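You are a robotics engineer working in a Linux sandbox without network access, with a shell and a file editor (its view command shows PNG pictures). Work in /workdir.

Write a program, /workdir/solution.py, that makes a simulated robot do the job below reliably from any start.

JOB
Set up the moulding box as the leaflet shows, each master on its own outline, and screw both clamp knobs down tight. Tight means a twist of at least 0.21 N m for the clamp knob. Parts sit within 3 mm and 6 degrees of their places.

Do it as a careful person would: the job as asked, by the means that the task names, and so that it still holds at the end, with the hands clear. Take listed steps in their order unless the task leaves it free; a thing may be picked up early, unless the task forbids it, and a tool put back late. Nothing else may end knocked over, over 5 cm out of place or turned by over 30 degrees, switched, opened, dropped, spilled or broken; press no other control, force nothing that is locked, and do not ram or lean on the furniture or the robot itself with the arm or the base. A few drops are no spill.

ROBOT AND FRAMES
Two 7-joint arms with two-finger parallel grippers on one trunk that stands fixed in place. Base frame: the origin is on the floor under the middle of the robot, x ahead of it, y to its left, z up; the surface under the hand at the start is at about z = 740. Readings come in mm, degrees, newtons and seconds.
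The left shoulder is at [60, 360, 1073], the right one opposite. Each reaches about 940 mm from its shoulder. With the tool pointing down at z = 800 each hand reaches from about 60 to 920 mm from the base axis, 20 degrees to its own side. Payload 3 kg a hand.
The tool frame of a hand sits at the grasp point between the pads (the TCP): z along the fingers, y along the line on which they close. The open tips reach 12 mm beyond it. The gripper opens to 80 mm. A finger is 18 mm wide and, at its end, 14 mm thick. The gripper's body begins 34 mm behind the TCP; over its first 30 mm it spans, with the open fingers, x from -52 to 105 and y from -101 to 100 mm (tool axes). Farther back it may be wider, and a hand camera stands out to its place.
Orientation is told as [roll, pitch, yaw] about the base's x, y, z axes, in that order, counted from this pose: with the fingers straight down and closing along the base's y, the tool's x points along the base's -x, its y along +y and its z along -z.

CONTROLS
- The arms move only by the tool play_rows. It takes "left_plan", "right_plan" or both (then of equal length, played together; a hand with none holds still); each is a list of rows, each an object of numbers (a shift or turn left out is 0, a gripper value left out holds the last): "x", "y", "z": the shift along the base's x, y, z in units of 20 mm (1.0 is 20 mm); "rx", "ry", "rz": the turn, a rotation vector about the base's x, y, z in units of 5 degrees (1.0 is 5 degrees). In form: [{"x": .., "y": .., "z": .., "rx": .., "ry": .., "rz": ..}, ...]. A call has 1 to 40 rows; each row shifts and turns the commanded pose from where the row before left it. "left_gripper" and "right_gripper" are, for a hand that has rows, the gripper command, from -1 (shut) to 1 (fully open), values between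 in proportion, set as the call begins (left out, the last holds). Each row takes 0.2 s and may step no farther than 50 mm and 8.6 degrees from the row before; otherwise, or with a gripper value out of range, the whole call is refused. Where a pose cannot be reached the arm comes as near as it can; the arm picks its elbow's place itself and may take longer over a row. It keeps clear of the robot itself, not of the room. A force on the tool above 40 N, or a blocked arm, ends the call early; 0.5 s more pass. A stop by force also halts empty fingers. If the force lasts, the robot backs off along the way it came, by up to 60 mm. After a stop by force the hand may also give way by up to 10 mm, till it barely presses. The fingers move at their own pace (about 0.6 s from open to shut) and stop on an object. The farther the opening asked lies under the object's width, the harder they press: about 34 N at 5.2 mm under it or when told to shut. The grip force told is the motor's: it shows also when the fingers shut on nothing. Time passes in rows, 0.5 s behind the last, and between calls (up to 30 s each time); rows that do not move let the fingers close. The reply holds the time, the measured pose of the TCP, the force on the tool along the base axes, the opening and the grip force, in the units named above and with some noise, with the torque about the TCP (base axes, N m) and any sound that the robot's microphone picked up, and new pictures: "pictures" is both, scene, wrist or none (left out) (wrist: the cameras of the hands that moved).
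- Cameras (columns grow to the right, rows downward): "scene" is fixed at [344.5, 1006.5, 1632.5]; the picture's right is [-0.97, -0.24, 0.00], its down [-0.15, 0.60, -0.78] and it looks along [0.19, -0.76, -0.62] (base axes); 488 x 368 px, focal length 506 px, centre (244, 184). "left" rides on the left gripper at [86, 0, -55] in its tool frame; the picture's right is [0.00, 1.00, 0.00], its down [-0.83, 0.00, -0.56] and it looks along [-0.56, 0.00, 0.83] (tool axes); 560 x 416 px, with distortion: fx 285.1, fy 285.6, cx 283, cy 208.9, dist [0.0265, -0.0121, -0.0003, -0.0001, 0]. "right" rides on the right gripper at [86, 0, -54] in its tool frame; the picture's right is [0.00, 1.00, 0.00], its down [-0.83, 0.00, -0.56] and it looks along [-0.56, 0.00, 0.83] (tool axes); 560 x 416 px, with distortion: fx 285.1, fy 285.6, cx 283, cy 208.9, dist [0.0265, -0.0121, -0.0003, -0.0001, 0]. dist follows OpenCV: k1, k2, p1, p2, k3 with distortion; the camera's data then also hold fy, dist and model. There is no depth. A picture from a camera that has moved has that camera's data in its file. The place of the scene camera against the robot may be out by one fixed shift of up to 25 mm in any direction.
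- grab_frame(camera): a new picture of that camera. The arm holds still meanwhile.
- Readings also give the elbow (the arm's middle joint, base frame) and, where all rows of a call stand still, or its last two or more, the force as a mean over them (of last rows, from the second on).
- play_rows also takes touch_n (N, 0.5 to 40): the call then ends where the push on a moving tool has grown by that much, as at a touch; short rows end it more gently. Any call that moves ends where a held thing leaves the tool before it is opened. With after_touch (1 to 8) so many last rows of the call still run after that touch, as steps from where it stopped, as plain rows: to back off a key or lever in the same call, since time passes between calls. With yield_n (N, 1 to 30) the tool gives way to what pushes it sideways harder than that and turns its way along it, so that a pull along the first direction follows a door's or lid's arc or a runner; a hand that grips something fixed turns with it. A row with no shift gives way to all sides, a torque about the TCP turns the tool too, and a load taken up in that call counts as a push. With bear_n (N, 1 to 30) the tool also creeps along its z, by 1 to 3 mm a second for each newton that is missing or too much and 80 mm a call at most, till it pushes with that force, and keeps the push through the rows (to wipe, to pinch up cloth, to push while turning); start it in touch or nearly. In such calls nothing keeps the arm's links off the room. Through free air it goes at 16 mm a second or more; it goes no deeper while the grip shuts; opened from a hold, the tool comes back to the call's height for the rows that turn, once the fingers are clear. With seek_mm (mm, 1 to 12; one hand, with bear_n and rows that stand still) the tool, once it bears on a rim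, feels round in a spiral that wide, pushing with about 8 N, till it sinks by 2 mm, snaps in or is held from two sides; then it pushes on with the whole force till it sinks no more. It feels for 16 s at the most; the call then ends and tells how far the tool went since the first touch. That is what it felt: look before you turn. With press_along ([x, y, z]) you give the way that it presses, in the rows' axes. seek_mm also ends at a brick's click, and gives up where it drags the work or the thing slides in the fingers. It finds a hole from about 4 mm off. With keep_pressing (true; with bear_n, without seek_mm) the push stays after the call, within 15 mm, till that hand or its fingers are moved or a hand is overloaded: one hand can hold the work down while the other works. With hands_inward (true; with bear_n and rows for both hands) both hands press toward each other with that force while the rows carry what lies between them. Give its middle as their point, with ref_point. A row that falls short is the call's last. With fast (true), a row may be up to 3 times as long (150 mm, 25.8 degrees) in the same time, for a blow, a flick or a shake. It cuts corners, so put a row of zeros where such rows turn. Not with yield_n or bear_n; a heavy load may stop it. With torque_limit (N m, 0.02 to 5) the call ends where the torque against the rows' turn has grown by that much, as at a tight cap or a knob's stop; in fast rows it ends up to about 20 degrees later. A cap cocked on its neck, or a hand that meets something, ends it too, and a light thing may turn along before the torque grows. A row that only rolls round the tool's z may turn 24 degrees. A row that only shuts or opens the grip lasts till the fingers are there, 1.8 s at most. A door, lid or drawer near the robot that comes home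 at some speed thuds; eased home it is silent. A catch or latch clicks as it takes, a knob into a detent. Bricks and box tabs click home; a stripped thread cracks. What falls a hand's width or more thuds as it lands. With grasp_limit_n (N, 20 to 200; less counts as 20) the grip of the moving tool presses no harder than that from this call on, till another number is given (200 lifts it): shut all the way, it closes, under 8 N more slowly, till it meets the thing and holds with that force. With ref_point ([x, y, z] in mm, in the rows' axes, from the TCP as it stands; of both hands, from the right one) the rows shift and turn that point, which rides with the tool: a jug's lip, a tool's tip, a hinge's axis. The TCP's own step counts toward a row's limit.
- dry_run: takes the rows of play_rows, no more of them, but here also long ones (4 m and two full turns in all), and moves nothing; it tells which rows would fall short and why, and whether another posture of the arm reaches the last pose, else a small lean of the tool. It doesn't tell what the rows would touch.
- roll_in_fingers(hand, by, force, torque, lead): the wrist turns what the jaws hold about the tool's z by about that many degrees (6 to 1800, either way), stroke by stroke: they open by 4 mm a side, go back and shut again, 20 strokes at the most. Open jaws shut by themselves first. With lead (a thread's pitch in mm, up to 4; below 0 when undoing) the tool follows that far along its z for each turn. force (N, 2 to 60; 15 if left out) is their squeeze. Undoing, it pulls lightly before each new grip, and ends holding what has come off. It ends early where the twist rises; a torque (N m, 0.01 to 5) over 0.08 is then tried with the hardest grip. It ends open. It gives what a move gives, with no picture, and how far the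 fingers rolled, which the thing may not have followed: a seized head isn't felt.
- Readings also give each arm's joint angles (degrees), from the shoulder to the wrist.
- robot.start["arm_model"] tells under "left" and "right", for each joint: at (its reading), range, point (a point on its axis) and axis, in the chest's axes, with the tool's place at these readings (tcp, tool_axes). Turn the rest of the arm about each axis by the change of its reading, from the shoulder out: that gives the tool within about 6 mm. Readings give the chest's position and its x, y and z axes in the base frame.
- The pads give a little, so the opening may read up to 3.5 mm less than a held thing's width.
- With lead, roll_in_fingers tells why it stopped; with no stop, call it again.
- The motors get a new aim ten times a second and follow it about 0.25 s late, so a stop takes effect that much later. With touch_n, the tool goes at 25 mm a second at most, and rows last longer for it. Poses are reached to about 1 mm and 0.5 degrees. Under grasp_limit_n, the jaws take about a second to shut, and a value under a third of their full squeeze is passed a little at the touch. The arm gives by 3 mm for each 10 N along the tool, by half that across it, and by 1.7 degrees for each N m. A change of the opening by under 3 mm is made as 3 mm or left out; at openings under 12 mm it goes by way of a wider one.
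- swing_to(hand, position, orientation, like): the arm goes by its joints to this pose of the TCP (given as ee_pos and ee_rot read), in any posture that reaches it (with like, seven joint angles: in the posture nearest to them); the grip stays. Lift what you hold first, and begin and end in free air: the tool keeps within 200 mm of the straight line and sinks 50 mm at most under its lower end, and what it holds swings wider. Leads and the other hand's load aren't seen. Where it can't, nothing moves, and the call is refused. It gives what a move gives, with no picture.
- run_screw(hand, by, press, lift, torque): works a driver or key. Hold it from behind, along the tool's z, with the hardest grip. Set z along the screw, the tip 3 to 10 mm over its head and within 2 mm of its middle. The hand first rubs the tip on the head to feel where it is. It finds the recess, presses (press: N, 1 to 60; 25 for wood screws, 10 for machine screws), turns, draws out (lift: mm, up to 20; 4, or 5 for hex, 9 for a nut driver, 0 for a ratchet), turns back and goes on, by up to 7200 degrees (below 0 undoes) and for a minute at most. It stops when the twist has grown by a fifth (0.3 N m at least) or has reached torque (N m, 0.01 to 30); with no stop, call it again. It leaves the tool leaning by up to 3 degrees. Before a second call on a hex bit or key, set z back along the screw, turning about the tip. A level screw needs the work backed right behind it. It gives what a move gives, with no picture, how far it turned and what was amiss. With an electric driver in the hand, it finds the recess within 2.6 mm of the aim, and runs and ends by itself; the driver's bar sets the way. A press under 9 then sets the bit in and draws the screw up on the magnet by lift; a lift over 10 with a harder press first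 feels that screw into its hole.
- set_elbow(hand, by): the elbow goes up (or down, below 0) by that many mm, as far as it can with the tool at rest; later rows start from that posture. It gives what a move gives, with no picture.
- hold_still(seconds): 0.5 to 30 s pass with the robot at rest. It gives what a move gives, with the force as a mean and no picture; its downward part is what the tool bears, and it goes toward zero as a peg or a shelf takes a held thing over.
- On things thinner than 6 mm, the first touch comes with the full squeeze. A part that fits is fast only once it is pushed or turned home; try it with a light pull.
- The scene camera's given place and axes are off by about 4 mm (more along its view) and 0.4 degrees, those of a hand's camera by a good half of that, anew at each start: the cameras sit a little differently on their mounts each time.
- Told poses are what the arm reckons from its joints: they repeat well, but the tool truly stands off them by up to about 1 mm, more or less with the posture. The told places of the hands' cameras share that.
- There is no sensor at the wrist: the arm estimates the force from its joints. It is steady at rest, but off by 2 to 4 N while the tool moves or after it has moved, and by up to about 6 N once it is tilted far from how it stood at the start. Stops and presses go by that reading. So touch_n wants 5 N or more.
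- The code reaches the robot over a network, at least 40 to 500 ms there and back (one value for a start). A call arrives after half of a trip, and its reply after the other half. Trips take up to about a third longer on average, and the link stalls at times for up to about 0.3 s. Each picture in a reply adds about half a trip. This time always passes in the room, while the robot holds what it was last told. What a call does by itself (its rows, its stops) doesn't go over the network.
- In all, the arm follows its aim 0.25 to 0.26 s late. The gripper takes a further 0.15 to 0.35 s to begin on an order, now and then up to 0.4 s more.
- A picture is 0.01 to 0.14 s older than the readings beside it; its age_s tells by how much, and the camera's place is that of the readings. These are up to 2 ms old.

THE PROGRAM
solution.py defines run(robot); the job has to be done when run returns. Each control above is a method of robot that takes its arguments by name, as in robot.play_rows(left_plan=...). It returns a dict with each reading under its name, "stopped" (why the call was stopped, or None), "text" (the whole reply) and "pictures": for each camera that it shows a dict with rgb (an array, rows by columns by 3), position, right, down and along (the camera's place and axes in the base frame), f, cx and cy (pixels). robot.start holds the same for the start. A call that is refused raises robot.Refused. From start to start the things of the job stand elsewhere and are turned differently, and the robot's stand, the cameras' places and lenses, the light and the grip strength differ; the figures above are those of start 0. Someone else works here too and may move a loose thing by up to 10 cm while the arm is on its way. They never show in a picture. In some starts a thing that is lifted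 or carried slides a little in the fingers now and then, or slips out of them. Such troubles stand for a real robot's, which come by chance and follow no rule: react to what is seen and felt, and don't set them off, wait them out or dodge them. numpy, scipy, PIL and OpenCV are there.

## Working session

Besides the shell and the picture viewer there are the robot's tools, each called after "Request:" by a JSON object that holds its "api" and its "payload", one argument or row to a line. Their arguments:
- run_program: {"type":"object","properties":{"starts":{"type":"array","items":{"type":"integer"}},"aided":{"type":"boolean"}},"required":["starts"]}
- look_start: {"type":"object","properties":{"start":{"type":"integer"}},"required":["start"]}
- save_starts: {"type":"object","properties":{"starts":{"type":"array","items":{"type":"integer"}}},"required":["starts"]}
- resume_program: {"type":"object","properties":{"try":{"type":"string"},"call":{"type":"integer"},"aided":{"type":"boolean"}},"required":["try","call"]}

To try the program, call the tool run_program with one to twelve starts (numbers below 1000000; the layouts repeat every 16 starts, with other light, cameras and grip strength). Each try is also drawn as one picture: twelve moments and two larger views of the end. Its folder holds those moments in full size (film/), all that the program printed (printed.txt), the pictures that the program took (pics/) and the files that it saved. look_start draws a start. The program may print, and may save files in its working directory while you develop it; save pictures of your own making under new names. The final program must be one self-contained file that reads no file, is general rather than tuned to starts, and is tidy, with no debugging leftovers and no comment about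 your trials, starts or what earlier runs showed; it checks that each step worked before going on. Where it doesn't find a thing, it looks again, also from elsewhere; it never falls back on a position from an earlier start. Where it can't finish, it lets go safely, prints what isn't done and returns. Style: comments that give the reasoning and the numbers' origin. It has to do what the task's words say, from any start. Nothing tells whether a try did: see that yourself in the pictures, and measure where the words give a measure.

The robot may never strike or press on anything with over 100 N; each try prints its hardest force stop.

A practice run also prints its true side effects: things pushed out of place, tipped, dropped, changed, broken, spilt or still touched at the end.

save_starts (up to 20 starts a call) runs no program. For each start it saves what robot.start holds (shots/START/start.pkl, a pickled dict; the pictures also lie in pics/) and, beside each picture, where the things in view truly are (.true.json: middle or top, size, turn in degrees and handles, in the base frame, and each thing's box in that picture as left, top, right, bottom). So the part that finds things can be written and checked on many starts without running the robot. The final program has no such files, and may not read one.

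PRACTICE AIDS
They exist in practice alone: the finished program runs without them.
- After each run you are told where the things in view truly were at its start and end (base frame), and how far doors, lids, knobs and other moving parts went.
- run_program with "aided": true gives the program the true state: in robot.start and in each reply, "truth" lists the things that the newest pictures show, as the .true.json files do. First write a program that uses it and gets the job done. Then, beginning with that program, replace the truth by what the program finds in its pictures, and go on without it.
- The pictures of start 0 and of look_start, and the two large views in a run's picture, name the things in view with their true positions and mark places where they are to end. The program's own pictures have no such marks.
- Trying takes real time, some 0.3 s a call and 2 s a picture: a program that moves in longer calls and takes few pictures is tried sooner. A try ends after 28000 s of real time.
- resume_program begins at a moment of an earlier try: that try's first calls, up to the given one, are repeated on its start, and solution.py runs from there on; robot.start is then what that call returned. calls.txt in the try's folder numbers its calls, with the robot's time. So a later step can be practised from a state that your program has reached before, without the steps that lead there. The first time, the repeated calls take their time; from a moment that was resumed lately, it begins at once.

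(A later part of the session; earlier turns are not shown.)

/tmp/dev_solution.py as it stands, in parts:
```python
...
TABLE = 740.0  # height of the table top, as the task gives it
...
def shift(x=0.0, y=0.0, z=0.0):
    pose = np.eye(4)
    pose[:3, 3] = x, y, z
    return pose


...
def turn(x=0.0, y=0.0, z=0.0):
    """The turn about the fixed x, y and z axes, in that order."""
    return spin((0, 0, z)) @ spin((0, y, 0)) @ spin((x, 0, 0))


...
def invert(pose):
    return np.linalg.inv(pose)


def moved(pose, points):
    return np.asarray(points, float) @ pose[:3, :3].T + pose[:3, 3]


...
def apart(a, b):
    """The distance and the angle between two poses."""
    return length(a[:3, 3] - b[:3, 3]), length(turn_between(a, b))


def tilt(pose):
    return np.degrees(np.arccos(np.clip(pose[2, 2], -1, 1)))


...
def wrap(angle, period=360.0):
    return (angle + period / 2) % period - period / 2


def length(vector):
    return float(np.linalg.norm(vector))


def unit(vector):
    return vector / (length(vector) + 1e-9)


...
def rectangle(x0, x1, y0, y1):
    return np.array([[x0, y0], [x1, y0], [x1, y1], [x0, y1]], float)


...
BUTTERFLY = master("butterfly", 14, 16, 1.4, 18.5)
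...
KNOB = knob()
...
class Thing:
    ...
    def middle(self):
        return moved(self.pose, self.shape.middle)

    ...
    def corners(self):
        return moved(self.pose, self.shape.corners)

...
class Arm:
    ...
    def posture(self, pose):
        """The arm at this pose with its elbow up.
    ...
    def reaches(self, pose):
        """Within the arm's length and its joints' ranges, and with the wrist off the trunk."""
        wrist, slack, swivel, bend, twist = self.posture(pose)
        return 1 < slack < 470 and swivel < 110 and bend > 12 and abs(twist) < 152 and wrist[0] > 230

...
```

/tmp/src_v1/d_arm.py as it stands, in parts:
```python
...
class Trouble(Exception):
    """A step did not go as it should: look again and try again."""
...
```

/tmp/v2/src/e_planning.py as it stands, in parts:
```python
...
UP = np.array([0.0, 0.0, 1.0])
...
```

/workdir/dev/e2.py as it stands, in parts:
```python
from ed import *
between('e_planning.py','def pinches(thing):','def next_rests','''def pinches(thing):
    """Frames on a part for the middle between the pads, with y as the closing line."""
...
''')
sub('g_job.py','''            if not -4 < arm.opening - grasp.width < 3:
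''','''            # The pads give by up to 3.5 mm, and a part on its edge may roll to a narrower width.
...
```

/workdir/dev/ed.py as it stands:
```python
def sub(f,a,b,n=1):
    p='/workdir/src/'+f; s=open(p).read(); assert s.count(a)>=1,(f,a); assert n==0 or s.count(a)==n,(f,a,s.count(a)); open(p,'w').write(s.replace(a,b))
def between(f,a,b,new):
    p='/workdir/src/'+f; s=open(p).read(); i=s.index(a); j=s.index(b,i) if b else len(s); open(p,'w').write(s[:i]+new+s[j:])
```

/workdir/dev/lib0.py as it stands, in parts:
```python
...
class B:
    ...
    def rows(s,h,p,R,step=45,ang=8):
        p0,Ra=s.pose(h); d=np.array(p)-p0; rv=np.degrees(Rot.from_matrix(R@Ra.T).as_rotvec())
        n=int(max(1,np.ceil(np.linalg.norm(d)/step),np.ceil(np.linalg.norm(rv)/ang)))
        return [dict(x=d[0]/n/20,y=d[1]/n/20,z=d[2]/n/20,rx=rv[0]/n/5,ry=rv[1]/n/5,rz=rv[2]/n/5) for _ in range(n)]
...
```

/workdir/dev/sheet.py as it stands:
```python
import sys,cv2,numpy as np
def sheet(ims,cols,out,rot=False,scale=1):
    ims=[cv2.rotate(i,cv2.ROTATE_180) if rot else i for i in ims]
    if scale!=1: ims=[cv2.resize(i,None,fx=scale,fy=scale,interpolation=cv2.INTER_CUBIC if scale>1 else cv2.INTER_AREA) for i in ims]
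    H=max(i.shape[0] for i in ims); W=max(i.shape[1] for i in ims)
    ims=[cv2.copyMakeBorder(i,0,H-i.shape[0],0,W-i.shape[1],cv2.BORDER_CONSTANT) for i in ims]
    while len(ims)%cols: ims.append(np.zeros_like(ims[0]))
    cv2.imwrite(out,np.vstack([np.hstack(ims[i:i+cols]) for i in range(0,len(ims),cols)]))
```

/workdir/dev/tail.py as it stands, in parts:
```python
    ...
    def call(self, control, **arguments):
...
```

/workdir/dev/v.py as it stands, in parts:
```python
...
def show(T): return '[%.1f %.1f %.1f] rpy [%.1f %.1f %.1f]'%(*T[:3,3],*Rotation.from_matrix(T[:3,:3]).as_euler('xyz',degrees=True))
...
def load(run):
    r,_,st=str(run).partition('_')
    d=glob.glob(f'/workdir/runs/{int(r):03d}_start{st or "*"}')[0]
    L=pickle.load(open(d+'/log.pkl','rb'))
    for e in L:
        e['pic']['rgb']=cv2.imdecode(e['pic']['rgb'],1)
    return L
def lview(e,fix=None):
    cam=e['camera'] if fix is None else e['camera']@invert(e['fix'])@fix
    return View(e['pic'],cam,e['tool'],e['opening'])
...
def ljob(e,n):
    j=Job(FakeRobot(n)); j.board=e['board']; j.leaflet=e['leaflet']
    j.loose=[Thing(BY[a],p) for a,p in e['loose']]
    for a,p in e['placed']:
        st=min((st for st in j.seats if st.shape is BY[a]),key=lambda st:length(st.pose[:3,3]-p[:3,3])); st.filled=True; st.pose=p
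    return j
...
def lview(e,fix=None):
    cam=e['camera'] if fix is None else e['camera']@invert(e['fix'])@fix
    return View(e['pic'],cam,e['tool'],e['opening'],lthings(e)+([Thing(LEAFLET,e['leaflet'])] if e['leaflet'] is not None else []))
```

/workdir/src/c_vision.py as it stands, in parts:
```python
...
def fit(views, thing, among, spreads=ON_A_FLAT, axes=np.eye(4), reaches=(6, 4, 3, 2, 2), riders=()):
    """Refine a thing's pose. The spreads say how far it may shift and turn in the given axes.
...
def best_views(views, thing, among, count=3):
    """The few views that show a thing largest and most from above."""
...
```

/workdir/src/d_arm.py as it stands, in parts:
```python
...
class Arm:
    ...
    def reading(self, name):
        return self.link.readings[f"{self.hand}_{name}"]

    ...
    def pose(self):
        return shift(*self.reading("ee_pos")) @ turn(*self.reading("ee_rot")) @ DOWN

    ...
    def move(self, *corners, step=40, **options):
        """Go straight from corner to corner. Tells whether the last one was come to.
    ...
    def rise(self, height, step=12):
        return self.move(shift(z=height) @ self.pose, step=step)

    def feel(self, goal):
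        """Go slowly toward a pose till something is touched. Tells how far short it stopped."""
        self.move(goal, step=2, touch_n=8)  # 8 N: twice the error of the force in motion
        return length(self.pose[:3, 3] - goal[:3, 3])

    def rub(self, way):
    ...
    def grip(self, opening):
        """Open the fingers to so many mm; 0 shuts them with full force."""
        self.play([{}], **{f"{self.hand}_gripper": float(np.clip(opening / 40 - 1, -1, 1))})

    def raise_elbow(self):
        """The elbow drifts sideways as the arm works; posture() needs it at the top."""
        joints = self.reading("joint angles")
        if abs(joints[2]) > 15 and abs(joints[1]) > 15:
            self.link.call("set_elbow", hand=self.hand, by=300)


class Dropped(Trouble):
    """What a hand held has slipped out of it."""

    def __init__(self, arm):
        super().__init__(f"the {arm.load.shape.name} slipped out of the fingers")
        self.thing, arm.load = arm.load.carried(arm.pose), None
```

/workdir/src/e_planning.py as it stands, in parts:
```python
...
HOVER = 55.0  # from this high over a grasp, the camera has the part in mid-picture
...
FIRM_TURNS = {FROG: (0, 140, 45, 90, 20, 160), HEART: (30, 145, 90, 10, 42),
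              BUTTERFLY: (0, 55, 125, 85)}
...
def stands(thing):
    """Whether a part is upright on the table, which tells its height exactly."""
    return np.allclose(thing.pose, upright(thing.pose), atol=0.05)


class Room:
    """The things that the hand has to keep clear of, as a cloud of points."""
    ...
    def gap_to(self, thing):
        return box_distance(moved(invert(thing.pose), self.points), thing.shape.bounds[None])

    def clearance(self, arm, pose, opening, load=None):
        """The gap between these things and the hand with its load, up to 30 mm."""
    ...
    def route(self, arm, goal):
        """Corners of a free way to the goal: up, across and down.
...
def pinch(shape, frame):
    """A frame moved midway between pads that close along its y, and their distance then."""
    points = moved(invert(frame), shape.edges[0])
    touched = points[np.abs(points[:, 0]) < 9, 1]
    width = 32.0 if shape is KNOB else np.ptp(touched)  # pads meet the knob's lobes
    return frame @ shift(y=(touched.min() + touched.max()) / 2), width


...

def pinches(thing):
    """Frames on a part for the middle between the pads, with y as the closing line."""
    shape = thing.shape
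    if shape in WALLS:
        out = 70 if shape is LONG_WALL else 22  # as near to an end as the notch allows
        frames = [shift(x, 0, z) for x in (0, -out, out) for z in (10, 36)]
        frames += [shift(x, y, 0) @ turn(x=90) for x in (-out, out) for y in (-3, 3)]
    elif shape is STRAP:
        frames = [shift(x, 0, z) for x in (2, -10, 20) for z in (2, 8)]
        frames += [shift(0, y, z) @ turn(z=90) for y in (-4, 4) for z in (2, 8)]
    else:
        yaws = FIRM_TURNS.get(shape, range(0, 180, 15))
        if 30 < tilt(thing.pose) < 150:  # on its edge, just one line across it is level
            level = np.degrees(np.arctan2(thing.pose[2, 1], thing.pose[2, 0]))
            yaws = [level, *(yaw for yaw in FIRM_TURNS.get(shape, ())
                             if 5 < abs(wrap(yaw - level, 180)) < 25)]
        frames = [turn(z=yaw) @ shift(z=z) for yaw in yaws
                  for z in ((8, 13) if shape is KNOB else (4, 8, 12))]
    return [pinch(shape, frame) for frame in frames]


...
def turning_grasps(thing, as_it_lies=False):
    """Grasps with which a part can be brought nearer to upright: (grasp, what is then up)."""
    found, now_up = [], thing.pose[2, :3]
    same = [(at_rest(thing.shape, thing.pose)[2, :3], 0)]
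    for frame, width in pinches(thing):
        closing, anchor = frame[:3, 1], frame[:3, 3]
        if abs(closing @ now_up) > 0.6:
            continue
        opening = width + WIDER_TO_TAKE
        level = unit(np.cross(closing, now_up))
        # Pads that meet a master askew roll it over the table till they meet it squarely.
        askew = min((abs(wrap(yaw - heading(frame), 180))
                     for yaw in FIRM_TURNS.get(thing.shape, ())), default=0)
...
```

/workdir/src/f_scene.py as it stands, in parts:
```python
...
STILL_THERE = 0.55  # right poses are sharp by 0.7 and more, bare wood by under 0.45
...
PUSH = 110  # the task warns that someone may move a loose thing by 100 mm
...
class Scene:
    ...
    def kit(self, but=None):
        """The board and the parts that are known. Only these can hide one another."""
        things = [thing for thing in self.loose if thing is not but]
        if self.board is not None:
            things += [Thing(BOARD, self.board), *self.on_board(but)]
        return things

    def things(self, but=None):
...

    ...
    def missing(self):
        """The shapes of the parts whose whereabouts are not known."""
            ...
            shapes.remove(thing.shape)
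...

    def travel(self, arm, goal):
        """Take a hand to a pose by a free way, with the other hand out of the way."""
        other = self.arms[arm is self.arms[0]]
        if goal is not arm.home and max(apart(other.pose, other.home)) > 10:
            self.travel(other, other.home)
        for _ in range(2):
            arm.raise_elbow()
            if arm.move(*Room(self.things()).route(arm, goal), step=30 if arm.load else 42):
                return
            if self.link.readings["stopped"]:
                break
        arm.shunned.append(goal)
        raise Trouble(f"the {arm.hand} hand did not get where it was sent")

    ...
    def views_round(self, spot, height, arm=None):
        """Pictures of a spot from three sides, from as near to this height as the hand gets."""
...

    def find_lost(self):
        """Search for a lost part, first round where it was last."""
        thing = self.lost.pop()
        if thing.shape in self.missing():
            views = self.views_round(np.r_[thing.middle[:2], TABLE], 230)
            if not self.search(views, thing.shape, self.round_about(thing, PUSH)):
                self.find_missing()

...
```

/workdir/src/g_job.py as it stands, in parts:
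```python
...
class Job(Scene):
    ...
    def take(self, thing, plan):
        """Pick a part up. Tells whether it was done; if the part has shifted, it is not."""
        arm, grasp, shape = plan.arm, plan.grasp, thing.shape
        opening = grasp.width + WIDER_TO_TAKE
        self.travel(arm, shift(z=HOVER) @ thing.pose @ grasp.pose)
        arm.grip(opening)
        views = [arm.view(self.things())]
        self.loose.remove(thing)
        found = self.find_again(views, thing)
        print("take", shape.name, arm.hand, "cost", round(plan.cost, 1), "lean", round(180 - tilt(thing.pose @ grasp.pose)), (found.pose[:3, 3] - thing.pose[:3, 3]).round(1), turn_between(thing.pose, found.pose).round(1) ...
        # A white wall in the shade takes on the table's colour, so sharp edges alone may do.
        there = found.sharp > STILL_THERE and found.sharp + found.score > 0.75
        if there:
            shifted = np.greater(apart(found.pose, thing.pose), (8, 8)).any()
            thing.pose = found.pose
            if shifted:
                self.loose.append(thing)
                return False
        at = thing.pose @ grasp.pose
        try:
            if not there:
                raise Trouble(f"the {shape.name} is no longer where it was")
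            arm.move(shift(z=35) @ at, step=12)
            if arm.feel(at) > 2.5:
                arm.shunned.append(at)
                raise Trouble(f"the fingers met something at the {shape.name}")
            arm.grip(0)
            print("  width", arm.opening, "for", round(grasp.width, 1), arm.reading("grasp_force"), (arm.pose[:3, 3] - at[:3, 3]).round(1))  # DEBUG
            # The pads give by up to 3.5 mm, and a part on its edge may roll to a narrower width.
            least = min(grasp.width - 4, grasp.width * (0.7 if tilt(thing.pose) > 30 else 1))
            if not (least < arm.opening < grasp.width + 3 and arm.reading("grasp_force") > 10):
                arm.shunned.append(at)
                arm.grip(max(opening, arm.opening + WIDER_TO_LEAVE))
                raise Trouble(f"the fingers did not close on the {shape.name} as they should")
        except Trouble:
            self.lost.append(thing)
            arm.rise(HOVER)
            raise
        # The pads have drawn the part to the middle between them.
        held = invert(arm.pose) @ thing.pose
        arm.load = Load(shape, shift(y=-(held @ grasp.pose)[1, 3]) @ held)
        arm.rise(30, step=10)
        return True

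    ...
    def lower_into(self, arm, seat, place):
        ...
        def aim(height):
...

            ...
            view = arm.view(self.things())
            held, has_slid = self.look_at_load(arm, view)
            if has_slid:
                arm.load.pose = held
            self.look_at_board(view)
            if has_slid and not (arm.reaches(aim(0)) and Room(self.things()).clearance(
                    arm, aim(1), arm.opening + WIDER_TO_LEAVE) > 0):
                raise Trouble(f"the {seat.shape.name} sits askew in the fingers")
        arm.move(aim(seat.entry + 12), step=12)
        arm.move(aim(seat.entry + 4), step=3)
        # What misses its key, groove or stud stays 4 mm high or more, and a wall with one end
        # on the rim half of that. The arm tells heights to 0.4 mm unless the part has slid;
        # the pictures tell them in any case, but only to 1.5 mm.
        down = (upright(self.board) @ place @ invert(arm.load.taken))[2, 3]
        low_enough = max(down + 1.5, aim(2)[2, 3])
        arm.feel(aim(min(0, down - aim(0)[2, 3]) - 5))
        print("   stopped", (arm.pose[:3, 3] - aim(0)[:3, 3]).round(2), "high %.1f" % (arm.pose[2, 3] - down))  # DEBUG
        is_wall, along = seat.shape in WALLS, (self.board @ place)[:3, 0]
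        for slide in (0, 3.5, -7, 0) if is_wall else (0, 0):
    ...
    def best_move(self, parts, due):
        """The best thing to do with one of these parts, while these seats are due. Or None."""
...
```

```bash
cd /workdir; cat dev/tail.py; cat dev/mktail.py; cat dev/ed.py; cat dev/v.py; cat dev/t56.py
```

```text
def run(robot):
    import pickle, time, traceback
    np.set_printoptions(suppress=True, linewidth=200, legacy="1.25")
    log = []
    import sys as _sys
    _out = _sys.stdout; _sys.stdout = open("log.txt", "w", buffering=1)
    plain = Arm.view
    def view(self, things):
        v = plain(self, things)
        picture = self.link.readings["pictures"][self.hand]
        import sys
        entry = dict(picture); entry["rgb"] = cv2.imencode(".png", picture["rgb"])[1]
        log.append(dict(pic=entry, hand=self.hand, camera=v.camera, tool=v.tool, opening=self.opening, fix=self.fix, by=sys._getframe(1).f_code.co_name,
                        load=self.load and (self.load.shape.name, self.load.pose.copy()), board=job.board, leaflet=job.leaflet, t=self.link.readings["t"],
                        placed=[(t.shape.name, t.pose) for t in job.seats if t.filled], loose=[(t.shape.name, t.pose) for t in job.loose], truth=self.link.readings.get("truth")))
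        print("      [pic %d #%d t=%.0f]" % (len(log) - 1, count[0], self.link.readings["t"]))
        return v
    Arm.view = view
    calls = open("replies.txt", "w")
    plain_call = Link.call
    count = [0]
    def call(self, control, **arguments):
        count[0] += 1
        brief = {k: (len(v) if k.endswith("_plan") else v) for k, v in arguments.items()}
        calls.write(f"#{count[0]} {control} {brief}\n"); calls.flush()
        reply = plain_call(self, control, **arguments)
        if control != "grab_frame":
            h = arguments.get("hand") or ("left" if "left_plan" in arguments else "right")
            o = "right" if h == "left" else "left"
            calls.write("    " + " | ".join(l for l in reply["text"].splitlines() if not l.startswith((o + "_", "chest", "truth")) and "elbow" not in l)[:900] + "\n"); calls.flush()
        return reply
    Link.call = call
    job = Job(robot)
    t0 = time.time()
    try:
        job.do()
    finally:
        pickle.dump(log, open("log.pkl", "wb"))
        print("real %.0f cpu %.0f" % (time.time() - t0, time.process_time()))
        _sys.stdout.close(); _sys.stdout = _out
        print("undone", len(job.undone()), "troubles", open("log.txt").read().count("Trouble"))
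# dev tail with deliberate drops by layout:  mktail.py "{0:[('long wall','topple')],...}"
from v import *
boards={s:[t for t in truth(s) if t['name']=='moulding board'][0]['centre'][:2] for s in range(16)}
s=open('tail.py').read()
hook='''    BOARDS = %r
    PLAN = %s
    plain_lower = Job.lower_into
    todo = []
    rng = np.random.default_rng(int(robot.start["pictures"]["left"]["rgb"].sum()))
    def lower_into(self, arm, seat, place):
        if not todo:
            layout = min(BOARDS, key=lambda k: length(self.board[:2, 3] - BOARDS[k]))
            todo.extend([None] + PLAN.get(layout, []))
        for entry in todo[1:]:
            if entry[0] in seat.shape.name:
                if entry[1] == "skip":
                    todo.remove(entry); break
                todo.remove(entry)
                now = arm.load.carried(arm.pose)
                if entry[1] == "topple":
                    room = Room(self.things())
                    side = max((-1, 1), key=lambda side: room.gap_to(Thing(now.shape, shift(z=-30) @ now.pose @ shift(y=-side * 35))))
                    arm.move(about(arm.pose[:3, 3], spin(side * 22 * now.pose[:3, 0])) @ arm.pose)
                elif entry[1] == "tumble":
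                    arm.move(shift(z=35) @ arm.pose @ turn(y=35 * np.sign(arm.pose[0, 0])))
                else:
                    off = shift(*rng.uniform(-30, 30, 2)) if len(entry) < 3 else shift(*entry[2])
                    self.travel(arm, shift(z=STUD_TOP + 12 - place[2, 3]) @ self.board @ off @ place @ turn(z=rng.uniform(-15, 15)) @ invert(arm.load.pose))
                print("SABOTAGE", entry)
                load, arm.load = arm.load, None
                arm.grip(80); arm.grip(0)
                arm.load = load
                raise Dropped(arm)
        return plain_lower(self, arm, seat, place)
    Job.lower_into = lower_into
    job = Job(robot)
'''%(boards,sys.argv[1])
open('tail2.py','w').write(s.replace("    job = Job(robot)\n",hook))
def sub(f,a,b,n=1):
    p='/workdir/src/'+f; s=open(p).read(); assert s.count(a)>=1,(f,a); assert n==0 or s.count(a)==n,(f,a,s.count(a)); open(p,'w').write(s.replace(a,b))
def between(f,a,b,new):
    p='/workdir/src/'+f; s=open(p).read(); i=s.index(a); j=s.index(b,i) if b else len(s); open(p,'w').write(s[:i]+new+s[j:])
import sys,pickle,json,time; sys.path.insert(0,'/workdir'); sys.path.insert(0,'/workdir/dev')
from solution import *
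from sheet import sheet
def told(p):
    u,_,v=np.linalg.svd(np.array([p['right'],p['down'],p['along']]).T); T=np.eye(4); T[:3,:3]=u@v; T[:3,3]=p['position']; return T
DOWN_=np.diag([-1.,1,-1,1])
def mkview(p,ee=None,w=80,fix=np.eye(4)):
    if ee is None: ee=p['ee']
    T=np.eye(4); T[:3,3]=ee[0]; T[:3,:3]=ee[1]
    return View(p,told(p)@fix,T,w,[])
def startviews(s):
    d=pickle.load(open(f'/workdir/shots/{s}/start.pkl','rb'))
    return [mkview(d['pictures'][h],(d[h+'_ee_pos'],(turn(*d[h+'_ee_rot'])@DOWN_)[:3,:3])) for h in('left','right')]
def truth(s):
    T={}
    for c in ['scene','left','right']:
        for t in json.load(open(f'/workdir/shots/{s}/pics/000_{c}.true.json'))['things']: T[(t['name'],tuple(t['centre']))]=t
    return list(T.values())
BY={s.name:s for s in (*MASTERS,LONG_WALL,END_WALL,STRAP,KNOB)}; BY['moulding board']=BOARD
def true_pose(t):
    s=BY[t['name']]; return shift(*t['centre'][:2],t['foot_top_z'][0])@turn(z=t['yaw'])@shift(*-s.middle[:2])
def draw(view,items,scale=1,crop=None,clear=None):
    im=cv2.resize(view.image.astype(np.uint8)[:,:,::-1],None,fx=scale,fy=scale,interpolation=cv2.INTER_CUBIC)
    if clear is not None: im[cv2.resize(clear,None,fx=scale,fy=scale)<.5]//=2
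    for shape,pose in items:
        pts=contour(view,shape,pose)[0]
        pts=np.vstack([pts]+[m[0] for m in shape.marks])
        for u in (view.pixels(moved(pose,pts))+.5)*scale:
            if 0<=u[0]<im.shape[1] and 0<=u[1]<im.shape[0]: im[int(u[1]),int(u[0])]=(0,255,0)
    if crop is not None:
        c=((view.pixels(crop[0])+.5)*scale).astype(int); w=int(crop[1]*scale); im=cv2.copyMakeBorder(im,w,w,w,w,0); c=np.clip(c,0,[im.shape[1]-2*w,im.shape[0]-2*w]); im=im[c[1]:c[1]+2*w,c[0]:c[0]+2*w]
    return im
def show(T): return '[%.1f %.1f %.1f] rpy [%.1f %.1f %.1f]'%(*T[:3,3],*Rotation.from_matrix(T[:3,:3]).as_euler('xyz',degrees=True))
import glob
def load(run):
    r,_,st=str(run).partition('_')
    d=glob.glob(f'/workdir/runs/{int(r):03d}_start{st or "*"}')[0]
    L=pickle.load(open(d+'/log.pkl','rb'))
    for e in L:
        e['pic']['rgb']=cv2.imdecode(e['pic']['rgb'],1)
    return L
def lview(e,fix=None):
    cam=e['camera'] if fix is None else e['camera']@invert(e['fix'])@fix
    return View(e['pic'],cam,e['tool'],e['opening'])
def ltruth(L):
    T={}
    for e in L:
        tr=e['truth']
        if tr is None: continue
        for t in tr: T[(t['name'],tuple(t['centre']))]=t
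    return list(T.values())
class FakeRobot:
    def __init__(s,n): s.start=pickle.load(open(f'/workdir/shots/{n}/start.pkl','rb'))
    class Refused(Exception): pass
def ljob(e,n):
    j=Job(FakeRobot(n)); j.board=e['board']; j.leaflet=e['leaflet']
    j.loose=[Thing(BY[a],p) for a,p in e['loose']]
    for a,p in e['placed']:
        st=min((st for st in j.seats if st.shape is BY[a]),key=lambda st:length(st.pose[:3,3]-p[:3,3])); st.filled=True; st.pose=p
    return j
def lthings(e,load_=True):
    th=[Thing(BY[a],p) for a,p in e['loose']]
    if e['board'] is not None: th+=[Thing(BOARD,e['board']),Thing(POSTS,e['board'])]+[Thing(BY[a],e['board']@p) for a,p in e['placed']]
    if load_ and e['load']: th+=[Thing(BY[e['load'][0]],e['tool']@e['load'][1])]
    return th
def lview(e,fix=None):
    cam=e['camera'] if fix is None else e['camera']@invert(e['fix'])@fix
    return View(e['pic'],cam,e['tool'],e['opening'],lthings(e)+([Thing(LEAFLET,e['leaflet'])] if e['leaflet'] is not None else []))
# offline: a master on its edge at a random place between its start and the board
from t22 import *
import io,contextlib
rng=np.random.default_rng(int(sys.argv[1]))
RESTS={FROG:(-88,-33,93,-142),HEART:(51,131,-88),BUTTERFLY:(15,160,15,160,94,-91)}
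for s in map(int,sys.argv[2:]):
  with contextlib.redirect_stdout(io.StringIO()): j0=mkjob(s)
  for rep in range(3):
    j=Job(FakeRobot(s)); j.board,j.leaflet,j.table,j.surveyed=j0.board,j0.leaflet,j0.table,True; j.loose=[Thing(t.shape,t.pose) for t in j0.loose]; j.inspect=lambda *a:None; j.views_round=lambda *a:None
    ms=[t for t in j.loose if t.shape in MASTERS]; w=ms[rng.integers(len(ms))] if rep else next((m for m in ms if m.shape is BUTTERFLY),ms[0])
    up=rng.choice(RESTS[w.shape])
    for k in range(200):
        spot=w.middle[:2]+rng.uniform(0,.8)*(j.board[:2,3]-w.middle[:2])+rng.normal(0,25,2)
        p=on_table(w.shape,shift(*spot)@turn(z=rng.uniform(0,360))@upended(moved(turn(z=up),(1,0,0))))
        if Room(j.things(but=w)).gap_to(Thing(w.shape,p))>8 and from_edge(j.table,spot)>20: break
    w.pose=p; t0=time.time()
    with contextlib.redirect_stdout(io.StringIO()): m=j.best_move([w],j.steps[0])
    d='none'
    if m:
        at=w.pose@m.plan.grasp.pose; y=m.plan.grasp.pose[:3,1]; yaw=np.degrees(np.arctan2(y[1],y[0]))-90
        d='cost %.1f closing tilt %.0f lean %.0f->%.0f width %.1f askew %.0f lowest %.0f goal tilt %.0f'%(m.plan.cost,np.degrees(np.arcsin(at[2,1])),180-tilt(at),180-tilt(m.plan.goal@m.plan.grasp.pose),m.plan.grasp.width,min(abs(wrap(f-yaw,180)) for f in FIRM_TURNS[w.shape]),lowest(at,m.plan.grasp.width+12)-TABLE,tilt(m.plan.goal))
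    print(s,w.shape.name,up,w.middle.round(),'gap %.0f'%Room(j.things(but=w)).gap_to(w),d,'cpu %.0f'%(time.time()-t0),flush=True)
```

```bash
cd /workdir; cat dev/t57.py; cd dev; export OMP_NUM_THREADS=1; python3 t57.py '01' | tail -30;  python3 t57.py '02' | tail; grep -n "did not get" ../runs/0{16,17,18,19,20}*/log.txt
```

```text
import re,glob,sys,os
import numpy as np
for f in sorted(glob.glob('/workdir/runs/0*/replies.txt')):
    run=f.split('/')[-2]
    if not re.match(sys.argv[1],run): continue
    L=open(f).read().split('\n#'); J={'left':[],'right':[]}; ends=[]
    for l in L:
        m=re.search(r'(left|right)_joint angles: \[([^\]]*)\]',l)
        if not m: continue
        n=int(re.match(r'#?(\d+)',l).group(1)); J[m.group(1)].append([n]+list(map(float,m.group(2).split(','))))
        e=re.search(r'joint ([\d, ]+) at its end',l)
        if e: ends.append((n,e.group(1)))
    out=[]
    for h,a in J.items():
        a=np.array(a); fl=a[np.abs(a[:,3])>90]
        if len(fl): out.append('%s flipped %d calls from #%d to #%d, max|q1| %.0f'%(h,len(fl),fl[0,0],fl[-1,0],np.abs(fl[:,1]).max()))
    if out or ends: print(run,out,'ends',len(ends),ends[:4])
010_start6 ['left flipped 57 calls from #83 to #207, max|q1| 164'] ends 1 [(206, '1')]
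014_start209 [] ends 1 [(203, '6')]
014_start212 [] ends 1 [(223, '5')]
015_start232 ['left flipped 47 calls from #182 to #278, max|q1| 164'] ends 2 [(236, '1, 7'), (238, '1, 7')]
020_start272 ['right flipped 306 calls from #45 to #487, max|q1| 164'] ends 29 [(101, '1'), (103, '1'), (105, '1'), (107, '1')]
../runs/020_start272/log.txt:63:Trouble: the right hand did not get where it was sent.
../runs/020_start272/log.txt:64:Trouble: the right hand did not get where it was sent.
../runs/020_start272/log.txt:159:Trouble: the right hand did not get where it was sent.
../runs/020_start272/log.txt:172:Trouble: the right hand did not get where it was sent.
../runs/020_start272/log.txt:185:Trouble: the right hand did not get where it was sent.
../runs/020_start272/log.txt:198:Trouble: the right hand did not get where it was sent.
../runs/020_start272/log.txt:215:Trouble: the right hand did not get where it was sent.
../runs/020_start272/log.txt:232:Trouble: the right hand did not get where it was sent.
../runs/020_start272/log.txt:245:Trouble: the right hand did not get where it was sent.
../runs/020_start272/log.txt:258:Trouble: the right hand did not get where it was sent.grep: ../runs/018*/log.txt: No such file or directory
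```

```bash
cd /workdir; grep -n -B3 -A1 "did not get" runs/020_start272/log.txt | head -40; cat dev/r.py; grep -c . runs/020_start272/replies.txt; grep -n "joint" runs/020_start272/replies.txt | sed -E 's/.*(right_joint angles: [^|]*)\|.*/\1/' | sed -n 60,140p | cut -c1-100 | awk 'NR%3==0'
```

```text
60-      [pic 24 #95 t=206]
61-take heart master right cost 16.1 lean 20 [0.6 0.6 0. ] [0. 0. 0.] [  0.84   0.84 322.96]
62-  width 35.6 for 36.3 31.2 [0.5 0.1 0.7]
63:Trouble: the right hand did not get where it was sent.
64:Trouble: the right hand did not get where it was sent.
65-      [pic 25 #110 t=237]
--
156-   stopped [-0.57 -4.48 15.47] high 15.6
157-   RUB 0 [-0.97 -5.28  7.17] high 7.3 None
158-   RUB 0 [-3.87 -4.88  4.77] high 4.9 None
159:Trouble: the right hand did not get where it was sent.
160-      [pic 52 #258 t=594]
--
169-      [pic 56 #277 t=634]
170-take frog master right cost 6.3 lean 0 [1.2 0.3 0. ] [ 0.  0. -1.] [  0.85   0.85 348.03]
171-  width 32.0 for 32.7 31.0 [-0.  -0.2  0.5]
172:Trouble: the right hand did not get where it was sent.
173-      [pic 57 #288 t=660]
--
182-      [pic 61 #307 t=704]
183-take frog master right cost 6.3 lean 0 [1.5 0.8 0. ] [ 0.   0.  -1.2] [  0.85   0.85 345.03]
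184-  width 32.0 for 32.7 30.7 [0.2 0.4 0.6]
185:Trouble: the right hand did not get where it was sent.
186-      [pic 62 #318 t=730]
--
195-      [pic 66 #338 t=775]
196-take frog master right cost 6.3 lean 0 [1.1 0.7 0. ] [ 0.   0.  -0.4] [  0.82   0.82 340.96]
197-  width 32.0 for 32.7 31.1 [-0.5 -0.   1.2]
198:Trouble: the right hand did not get where it was sent.
199-      [pic 67 #349 t=802]
--
212-   firm [-0.2  0.9  0.3] [-0.   0.1 -1.1] [  0.73   0.73 213.18] 32.0
213-   slid [-0.8  1.   0.8] [-0.3 -0.3 -1.4] [  0.79   0.79 214.38] 32.0
214-   board [ 0.6  -0.37 -0.01] [-0.    0.   -0.08] [   0.84    0.67 2415.32]
215:Trouble: the right hand did not get where it was sent.
216-      [pic 73 #383 t=878]
--
229-   firm [-0.5  0.5  0.5] [-0.2  0.1 -0.3] [  0.77   0.77 252.1 ] 37.7
230-   slid [-0.2  0.4  0.3] [-0.4  1.1  0.2] [  0.78   0.78 250.72] 37.7
231-   board [0.27 0.01 0.37] [-0.    0.   -0.28] [   0.77    0.64 3179.03]
import re,sys
L=open('/workdir/runs/%s/replies.txt'%sys.argv[1]).read().split('\n#')
want=set()
for a in sys.argv[2:]:
    a,_,b=a.partition('-'); want|=set(range(int(a),int(b or a)+1))
for l in L:
    n=int(re.match(r'#?(\d+)',l).group(1))
    if n in want:
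        l=re.sub(r'\| \w+_(ft_torque|mean force|grasp_force): [^|]*','',l).replace('\n   ','').replace('right_','R').replace('left_','L')
        l=re.sub(r"\| \w+ joints allow a turn about the tool's z of: [^|]*",'',l).replace('; the commanded pose now lies on the row\'s line, as far along as the tool got','').replace('the force on the tool changed by as much as was asked','TOUCH')
        print(l[:480])
884
right_joint angles: [131.0, -15.9, -137.0, 118.7, -14.0, 50.6, -71.4] 
right_joint angles: [142.9, -59.7, -125.2, 86.0, -52.7, 62.5, 25.9] 
right_joint angles: [160.7, -46.9, -151.9, 87.1, -25.6, 52.2, -61.5] 
right_joint angles: [157.9, -82.8, -123.8, 54.6, -68.8, 48.4, -164.1] 
right_joint angles: [157.9, -83.5, -123.3, 54.2, -69.3, 48.4, -164.7] 
right_joint angles: [163.6, -89.4, -90.8, 86.9, -100.0, 106.0, -33.2] 
right_joint angles: [163.8, -93.5, -87.7, 86.2, -105.7, 108.0, -38.2] 
right_joint angles: [163.9, -90.7, -91.1, 84.5, -104.8, 102.8, -46.4] 
right_joint angles: [162.5, -88.5, -106.6, 75.7, -103.7, 80.8, -68.8] 
right_joint angles: [163.4, -77.2, -111.9, 78.2, -91.9, 78.4, -68.3] 
right_joint angles: [161.2, -85.8, -106.0, 70.3, -80.6, 76.5, -100.1] 
right_joint angles: [161.6, -86.2, -106.5, 69.6, -80.4, 76.3, -100.1] 
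right_joint angles: [163.6, -59.4, -118.2, 97.3, -58.8, 62.1, -45.7] 
right_joint angles: [163.7, -70.4, -118.0, 94.3, -69.4, 62.5, -43.5] 
right_joint angles: [163.4, -71.1, -118.5, 95.0, -70.7, 61.0, -42.6] 
right_joint angles: [150.7, -67.4, -127.9, 81.5, -24.1, 104.5, 35.4] 
right_joint angles: [152.1, -72.4, -130.2, 79.6, -26.9, 100.8, 34.9] 
right_joint angles: [159.5, -61.2, -142.4, 82.5, -14.2, 98.7, 28.0] 
right_joint angles: [117.7, -62.0, -131.5, 130.5, -88.6, 7.5, -2.9] 
right_joint angles: [110.5, -57.8, -122.5, 136.4, -78.6, 11.8, -9.6] 
right_joint angles: [159.0, -17.5, -149.8, 135.2, -17.1, 30.5, 87.3] 
right_joint angles: [129.0, -30.1, -121.9, 132.7, -43.3, 38.7, -46.0] 
right_joint angles: [137.1, -35.3, -130.8, 130.8, -49.6, 35.0, -105.4] 
right_joint angles: [138.4, -45.9, -133.6, 126.8, -63.1, 35.5, -97.2] 
right_joint angles: [158.1, -49.4, -122.5, 108.0, -52.8, 53.7, -19.6] 
right_joint angles: [163.7, -53.1, -130.8, 106.6, -54.4, 46.8, -19.6] 
right_joint angles: [157.8, -62.7, -123.0, 104.9, -67.0, 53.3, -14.7] 
```

```bash
cd /workdir/dev; cat > e1.py <<'E'
from ed import *
sub('d_arm.py','''    def feel(self, goal):
        """Go slowly toward a pose till something is touched. Tells how far short it stopped."""
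        self.move(goal, step=2, touch_n=8)  # 8 N: twice the error of the force in motion
        return length(self.pose[:3, 3] - goal[:3, 3])
''','''    def feel(self, *corners):
        """Go slowly till something is touched. Tells how far short of the last corner that was."""
        self.move(*corners, step=2, touch_n=8)  # 8 N: twice the error of the force in motion
        return apart(self.pose, corners[-1])[0]
''')
sub('d_arm.py','''            self.link.call("set_elbow", hand=self.hand, by=300)
''','''            self.link.call("set_elbow", hand=self.hand, by=300)

    @property
    def wound_up(self):
        """Passing the upright, the upper arm may turn half round, and then soon meets a stop."""
        return abs(self.reading("joint angles")[2]) > 90

    def unwind(self, way_home):
        """Go home, where there is room to swing, and take a posture like that of the start."""
        self.move(*way_home, step=30)
        if apart(self.pose, self.home)[0] < 100:
            self.link.call("swing_to", hand=self.hand, position=self.home[:3, 3].tolist(),
                           orientation=[0, 0, 0],
                           like=list(self.link.robot.start[f"{self.hand}_joint angles"]))
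''')
between('f_scene.py','''        for _ in range(2):
            arm.raise_elbow()''','''        arm.shunned.append(goal)''','''        room = Room(self.things())
        for again in (False, True):
            if arm.wound_up and (again or not arm.load):
                arm.unwind(room.route(arm, arm.home))
            arm.raise_elbow()
            if arm.move(*room.route(arm, goal), step=30 if arm.load else 42):
                return
            if self.link.readings["stopped"]:
                break
''')
sub('g_job.py','''        self.travel(arm, shift(z=HOVER) @ thing.pose @ grasp.pose)
        arm.grip(opening)
''','''        # The hand comes down square to its closing line, so that the part passes between the pads.
        closing = (thing.pose @ grasp.pose)[:3, 1]
        back = unit(UP - closing * closing[2])
        self.travel(arm, shift(*HOVER * back) @ thing.pose @ grasp.pose)
        arm.grip(opening)
''')
sub('g_job.py','''            arm.move(shift(z=35) @ at, step=12)
            if arm.feel(at) > 2.5:
''','''            if arm.feel(shift(*38 * back) @ at, at) > 2.5:
''')
sub('g_job.py','''            self.lost.append(thing)
            arm.rise(HOVER)
            raise
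''','''            self.lost.append(thing)
            arm.move(shift(*HOVER * back) @ arm.pose, step=12)
            raise
''')
sub('g_job.py','''        arm.move(aim(seat.entry + 12), step=12)
        arm.move(aim(seat.entry + 4), step=3)
''','''        if not (arm.move(aim(seat.entry + 12), step=12) and arm.move(aim(seat.entry + 4), step=3)):
            raise Trouble(f"the {seat.shape.name} did not get over its place")
''')
sub('e_planning.py','''def pinches(thing):''','''def pinches(thing, as_it_lies):''')
between('e_planning.py','''        yaws = FIRM_TURNS.get(shape, range(0, 180, 15))''','''    return [pinch(shape, frame) for frame in frames]''','''        frames, yaws = [], FIRM_TURNS.get(shape, range(0, 180, 15))
        if 30 < tilt(thing.pose) < 150:  # on its edge, just one line across its faces is level
            if as_it_lies:  # by its faces it can be carried, though not laid flat
                frames.append(turn(x=90, z=yaws[0]))
            level = np.degrees(np.arctan2(thing.pose[2, 1], thing.pose[2, 0]))
            yaws = [level, *(yaw for yaw in FIRM_TURNS.get(shape, ())
                             if 5 < abs(wrap(yaw - level, 180)) < 25)]
        frames += [turn(z=yaw) @ shift(z=z) for yaw in yaws
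                   for z in ((8, 13) if shape is KNOB else (4, 8, 12))]
''')
sub('e_planning.py','''in pinches(thing):''','''in pinches(thing, as_it_lies):''')
E
python3 e1.py; cd ..; ./build.sh dev/tail.py; cd dev; export OMP_NUM_THREADS=1; cat t22.py | head -40; cat > t58.py <<'E'
# sharpness of the known loose parts in the wide views of find_lost
from v import *
import re,os
for d in sorted(glob.glob('/workdir/runs/0*')):
    run=d.split('/')[-1]
    if not re.match(sys.argv[1],run) or not os.path.exists(d+'/log.pkl'): continue
    L=load(run.replace('start','')); n=int(run.split('start')[1])
    i=0
    while i<len(L):
        e=L[i]
        if e['by']=='views_round' and e['leaflet'] is not None and abs(e['tool'][2,3]-TABLE-230)<3 and not e['load']:
            g=[x for x in L[i:i+3] if x['by']=='views_round' and x['tool'][2,3]>TABLE+225]
            i+=len(g); j=ljob(e,n%16); views=[lview(x) for x in g]
            spot=np.mean([moved(x['tool'],(-(0.48*230-45),0,0)) for x in g],0)
            for t in j.loose:
                dist=length((t.middle-spot)[:2])-t.shape.radius
                if dist>200: continue
                among=j.kit(but=t); f=fit(best_views(views,t,among),t,among) if stands(t) else fit(best_views(views,t,among),t,among,(6,6,.5,1,1,6))
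                print(run,i,t.shape.name,'dist %.0f sharp %.2f score %.2f shown %.0f moved %.1f'%(dist,*f[1:],apart(f.pose,t.pose)[0]))
        else: i+=1
E
python3 t58.py '0(19|20)' > /tmp/t58.txt; wc -l /tmp/t58.txt; sort -k8,8n /tmp/t58.txt | head -40
```

```text
# offline: plan the whole job on the true layout
from v import *
np.set_printoptions(suppress=True,precision=1,linewidth=200)
def mkjob(s):
    j=Job(FakeRobot(s)); T=truth(s)
    j.board=true_pose([t for t in T if t['name']=='moulding board'][0])
    j.loose=[Thing(BY[t['name']],true_pose(t)) for t in T if t['name'] in BY and t['name']!='moulding board' and t['centre'][1]>-480]
    j.leaflet=find_leaflet(startviews(s),Thing(BOARD,j.board))
    standing=np.vstack([t.corners for t in j.things()]); j.table=rectangle(standing[:,0].min()-15,1014,standing[:,1].min()-15,716); j.surveyed=True; j.inspect=lambda *a:None; j.views_round=lambda *a:None
    return j
def goto(arm,P):
    arm.link.readings[arm.hand+'_ee_pos']=P[:3,3]; arm.link.readings[arm.hand+'_ee_rot']=Rotation.from_matrix((P@DOWN)[:3,:3]).as_euler('xyz',degrees=True)
def fake(j,verbose=True):
    def go(arm,P):
        r=Room(j.things()).route(arm,P); goto(arm,P); return len(r)
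    def take(thing,plan):
        a=plan.arm; at=thing.pose@plan.grasp.pose; go(a,shift(z=HOVER)@at); j.loose.remove(thing); a.load=Thing(thing.shape,invert(plan.grasp.pose)); a.link.readings[a.hand+'_width']=plan.grasp.width; goto(a,shift(z=30)@at)
        p=a.posture(at); q=a.posture(plan.goal@plan.grasp.pose)
        if verbose: print('  %-16s %-5s cost %4.1f lean %2.0f->%2.0f slack %3.0f %3.0f twist %4.0f %4.0f'%(thing.shape.name,a.hand,plan.cost,180-tilt(at),180-tilt(plan.goal@plan.grasp.pose),p.slack,q.slack,p.twist,q.twist),end=' ')
        return True
    def put_in(a,seat,goal):
        n=go(a,shift(z=max(STUD_TOP+12-seat.pose[2,3],seat.entry+30))@goal@invert(a.load.pose)); a.load=None; seat.filled=seat.checked=True; seat.pose=invert(j.board)@goal
        if verbose: print('route',n)
    def set_down(a,goal):
        n=go(a,shift(z=40)@goal@invert(a.load.pose)); sh=a.load.shape; a.load=None
        if tilt(goal)<45: goal=shift(*goal[:2,3],TABLE)@turn(z=heading(goal))
        j.loose.append(Thing(sh,goal)); print('SET DOWN',j.loose[-1].middle.round(),'tilt %.0f'%tilt(goal)); goto(a,shift(z=max(55,j.loose[-1].corners[:,2].max()+25-lowest(a.pose,50)))@a.pose)
    def tighten(seat):
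        room=Room(j.things(but=seat)); p=(ways_to_seat(room,j.arms,KNOB,j.board@seat.pose,12)+[None])[0]; seat.tight=True
        if p is None: print('  NO SCREW PLAN'); return
        at=p.goal@p.grasp.pose
        print('  screw',p.arm.hand,'lean %.0f slack %.0f'%(180-tilt(at),p.arm.posture(at).slack),'sweep clearance %.0f'%min(Room([Thing(LEAFLET,j.leaflet)]).clearance(p.arm,shift(z=-8)@at@turn(z=y),48) for y in range(0,360,15)))
    j.take,j.put_in,j.set_down,j.tighten=take,put_in,set_down,tighten
    j.find_missing=lambda:None
    for a in j.arms: goto(a,a.home)
if __name__=='__main__':
  for s in map(int,sys.argv[1:]):
    j=mkjob(s); print('start',s,show(j.board),'leaflet',show(j.leaflet),[m.name for m in j.missing()])
    for m in j.missing():
        j.loose.append(Thing(m,shift(*{0:(928,-202),10:(923,-336)}.get(s,(500,-400)),740)))
152 /tmp/t58.txt
020_start285 94 clamp knob dist 99 sharp 0.06 score 0.00 shown 475 moved 3.0
020_start285 104 clamp knob dist 99 sharp 0.07 score 0.00 shown 475 moved 3.6
020_start285 64 clamp knob dist 99 sharp 0.07 score 0.00 shown 474 moved 3.3
020_start285 54 clamp knob dist 98 sharp 0.09 score 0.00 shown 475 moved 3.2
020_start285 74 clamp knob dist 97 sharp 0.09 score 0.00 shown 484 moved 3.0
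020_start285 84 clamp knob dist 97 sharp 0.10 score 0.00 shown 475 moved 3.3
020_start278 26 butterfly master dist 166 sharp 0.75 score 0.75 shown 545 moved 0.7
020_start279 14 heart master dist 160 sharp 0.78 score 0.78 shown 410 moved 0.9
020_start281 46 heart master dist 183 sharp 0.78 score 0.78 shown 372 moved 0.9
020_start285 21 heart master dist 10 sharp 0.78 score 0.77 shown 519 moved 15.5
020_start285 28 butterfly master dist 21 sharp 0.78 score 0.77 shown 564 moved 0.7
020_start285 64 butterfly master dist 74 sharp 0.78 score 0.77 shown 504 moved 1.1
020_start285 94 butterfly master dist 74 sharp 0.78 score 0.77 shown 504 moved 1.3
019_start270 14 heart master dist 182 sharp 0.79 score 0.78 shown 265 moved 0.2
020_start279 21 butterfly master dist 193 sharp 0.79 score 0.78 shown 342 moved 1.0
020_start285 104 butterfly master dist 74 sharp 0.79 score 0.77 shown 497 moved 1.2
020_start285 74 butterfly master dist 76 sharp 0.79 score 0.78 shown 504 moved 1.1
020_start285 84 butterfly master dist 76 sharp 0.80 score 0.79 shown 503 moved 1.2
020_start285 54 butterfly master dist 75 sharp 0.81 score 0.80 shown 505 moved 1.1
020_start285 14 butterfly master dist 41 sharp 0.82 score 0.73 shown 617 moved 2.8
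020_start272 21 butterfly master dist 133 sharp 0.83 score 0.83 shown 442 moved 0.5
020_start273 25 heart master dist 177 sharp 0.83 score 0.83 shown 394 moved 0.7
020_start274 14 frog master dist 158 sharp 0.83 score 0.83 shown 556 moved 0.9
020_start280 18 clamp knob dist 100 sharp 0.83 score 0.83 shown 481 moved 0.5
019_start266 18 clamp knob dist 83 sharp 0.84 score 0.84 shown 517 moved 0.4
020_start274 21 butterfly master dist 124 sharp 0.84 score 0.79 shown 552 moved 0.6
020_start275 22 clamp strap dist 55 sharp 0.84 score 0.76 shown 656 moved 0.3
020_start276 27 frog master dist 117 sharp 0.84 score 0.84 shown 516 moved 0.5
020_start286 14 heart master dist 121 sharp 0.84 score 0.83 shown 572 moved 0.2
019_start269 61 end wall dist 76 sharp 0.85 score 0.83 shown 1031 moved 0.8
019_start269 71 end wall dist 76 sharp 0.85 score 0.83 shown 1032 moved 0.6
020_start278 14 frog master dist 182 sharp 0.85 score 0.84 shown 454 moved 0.5
020_start280 18 clamp knob dist 158 sharp 0.85 score 0.85 shown 377 moved 0.9
020_start275 15 frog master dist 44 sharp 0.86 score 0.86 shown 551 moved 1.1
020_start274 14 clamp knob dist 72 sharp 0.87 score 0.87 shown 468 moved 2.2
020_start276 14 butterfly master dist 148 sharp 0.87 score 0.87 shown 555 moved 0.7
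020_start279 21 frog master dist 63 sharp 0.87 score 0.87 shown 541 moved 0.1
019_start269 71 end wall dist 35 sharp 0.88 score 0.79 shown 942 moved 0.3
020_start273 14 clamp knob dist 60 sharp 0.88 score 0.88 shown 439 moved 0.8
020_start280 28 clamp knob dist 192 sharp 0.88 score 0.85 shown 203 moved 1.0
```

```bash
cd /workdir/dev; cat > e2.py <<'E'
from ed import *
sub('f_scene.py','''    def find_lost(self):
        """Search for a lost part, first round where it was last."""
        thing = self.lost.pop()
        if thing.shape in self.missing():
            views = self.views_round(np.r_[thing.middle[:2], TABLE], 230)
''','''    def check_neighbours(self, views, thing):
        """Count as lost the parts round a thing that were moved, and may be in the way now."""
        for other in list(self.loose):
            if length(other.middle - thing.middle) < PUSH + thing.shape.radius + other.shape.radius:
                among = self.kit(but=other)
                found = fit(best_views(views, other, among), other, among)
                shifted = apart(found.pose, other.pose)[0] > 8
                if found.shown > 100 and (shifted or found.sharp < STILL_THERE):
                    print("  moved away:", other.shape.name, np.round(found[1:], 2))  # DEBUG
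                    self.loose.remove(other)
                    self.lost.append(other)

    def find_lost(self):
        """Search for a lost part, first round where it was last."""
        thing = self.lost.pop()
        if thing.shape in self.missing():
            views = self.views_round(np.r_[thing.middle[:2], TABLE], 230)
            self.check_neighbours(views, thing)
''')
E
python3 e2.py; cd ..; ./build.sh dev/tail.py; cd dev; export OMP_NUM_THREADS=1
cat > t59.py <<'E'
# offline: plans for the on-edge masters that had none
from v import *
import io,contextlib
for run,n in (('20_273',273),('20_281',281),('20_280',280),('20_275',275)):
    L=load(run)
    es=[e for e in L if any(30<tilt(p)<150 for a,p in e['loose'])]
    e=es[-1]; j=ljob(e,n%16); j.table=rectangle(380,1014,-470,620)
    for a in j.arms:
        a.link.readings[a.hand+'_ee_pos']=a.home[:3,3]; a.link.readings[a.hand+'_ee_rot']=[0,0,0]
    for w in j.loose:
        if 30<tilt(w.pose)<150:
            t0=time.time()
            with contextlib.redirect_stdout(io.StringIO()): m=j.best_move([w],j.steps[0])
            d='none'
            if m:
                at=w.pose@m.plan.grasp.pose
                d='cost %.1f closing tilt %.0f lean %.0f->%.0f width %.1f goal %s tilt %.0f'%(m.plan.cost,np.degrees(np.arcsin(at[2,1])),180-tilt(at),180-tilt(m.plan.goal@m.plan.grasp.pose),m.plan.grasp.width,m.plan.goal[:3,3].round(),tilt(m.plan.goal))
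            print(run,w.shape.name,w.middle.round(),d,'cpu %.0f'%(time.time()-t0),flush=True)
E
python3 t59.py
```

```text
20_273 butterfly master [ 934. -210.  755.] none cpu 1
20_281 heart master [867. 243. 757.] cost 18.1 closing tilt 0 lean 15->15 width 18.5 goal [531. -59. 755.] tilt 90 cpu 6
20_281 butterfly master [868.  16. 755.] none cpu 1
20_280 butterfly master [529. -87. 754.] cost 21.3 closing tilt -0 lean 30->50 width 44.0 goal [499. -47. 743.] tilt 10 cpu 4
20_275 heart master [610. -70. 755.] cost 25.0 closing tilt -12 lean 32->50 width 38.5 goal [ 647. -113.  743.] tilt 10 cpu 5
```

```bash
cd /workdir/dev; export OMP_NUM_THREADS=1
cat > t60.py <<'E'
from v import *
for run,n in (('20_273',273),('20_281',281)):
    L=load(run)
    e=[e for e in L if any(30<tilt(p)<150 and 'butter' in a for a,p in e['loose'])][-1]; j=ljob(e,n%16)
    w=[w for w in j.loose if w.shape is BUTTERFLY][0]
    print(run,'leaflet',show(j.leaflet),'part in leaflet frame',moved(invert(j.leaflet),w.middle).round(),show(invert(j.leaflet)@w.pose), 'gap',Room(j.things(but=w)).gap_to(w))
    room=Room(j.things(but=w)); rows=[]
    for g,up in turning_grasps(w,True):
        at=w.pose@g.pose
        for a in j.arms:
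            rows.append((min(room.clearance(a,shift(z=h)@at,g.width+12) for h in (0,20,55,90)),a.reaches(at),a.hand,round(g.width),round(180-tilt(at)),round(a.posture(at).slack)))
    print(len(rows),sorted([r for r in rows if r[1]])[-4:],sorted(rows)[-3:])
E
python3 t60.py
```

```text
20_273 leaflet [805.2 62.0 740.0] rpy [-0.0 0.0 -80.5] part in leaflet frame [290.  82.  15.] [284.4 89.8 13.5] rpy [-90.0 1.5 -142.3] gap 56.81770030888314
560 [] [(30, False, 'right', 18, 50, -215), (30, False, 'right', 18, 50, -211), (30, False, 'right', 18, 55, -224)]
20_281 leaflet [903.6 111.0 740.0] rpy [-0.0 0.0 -94.6] part in leaflet frame [ 98. -27.  15.] [91.3 -20.9 13.5] rpy [-90.0 1.5 -131.0] gap 4.423482716937289
560 [(np.float64(-7.779469922489206), np.True_, 'left', 18, 50, 5), (np.float64(-3.0236029933636743), np.True_, 'left', 18, 50, 8), (np.float64(-1.730396415667208), np.True_, 'left', 18, 55, 5)] [(1.4530502291528984, False, 'right', 18, 45, -66), (2.957783692098519, False, 'right', 18, 55, -68), (3.968353652340483, False, 'right', 18, 50, -67)]
```

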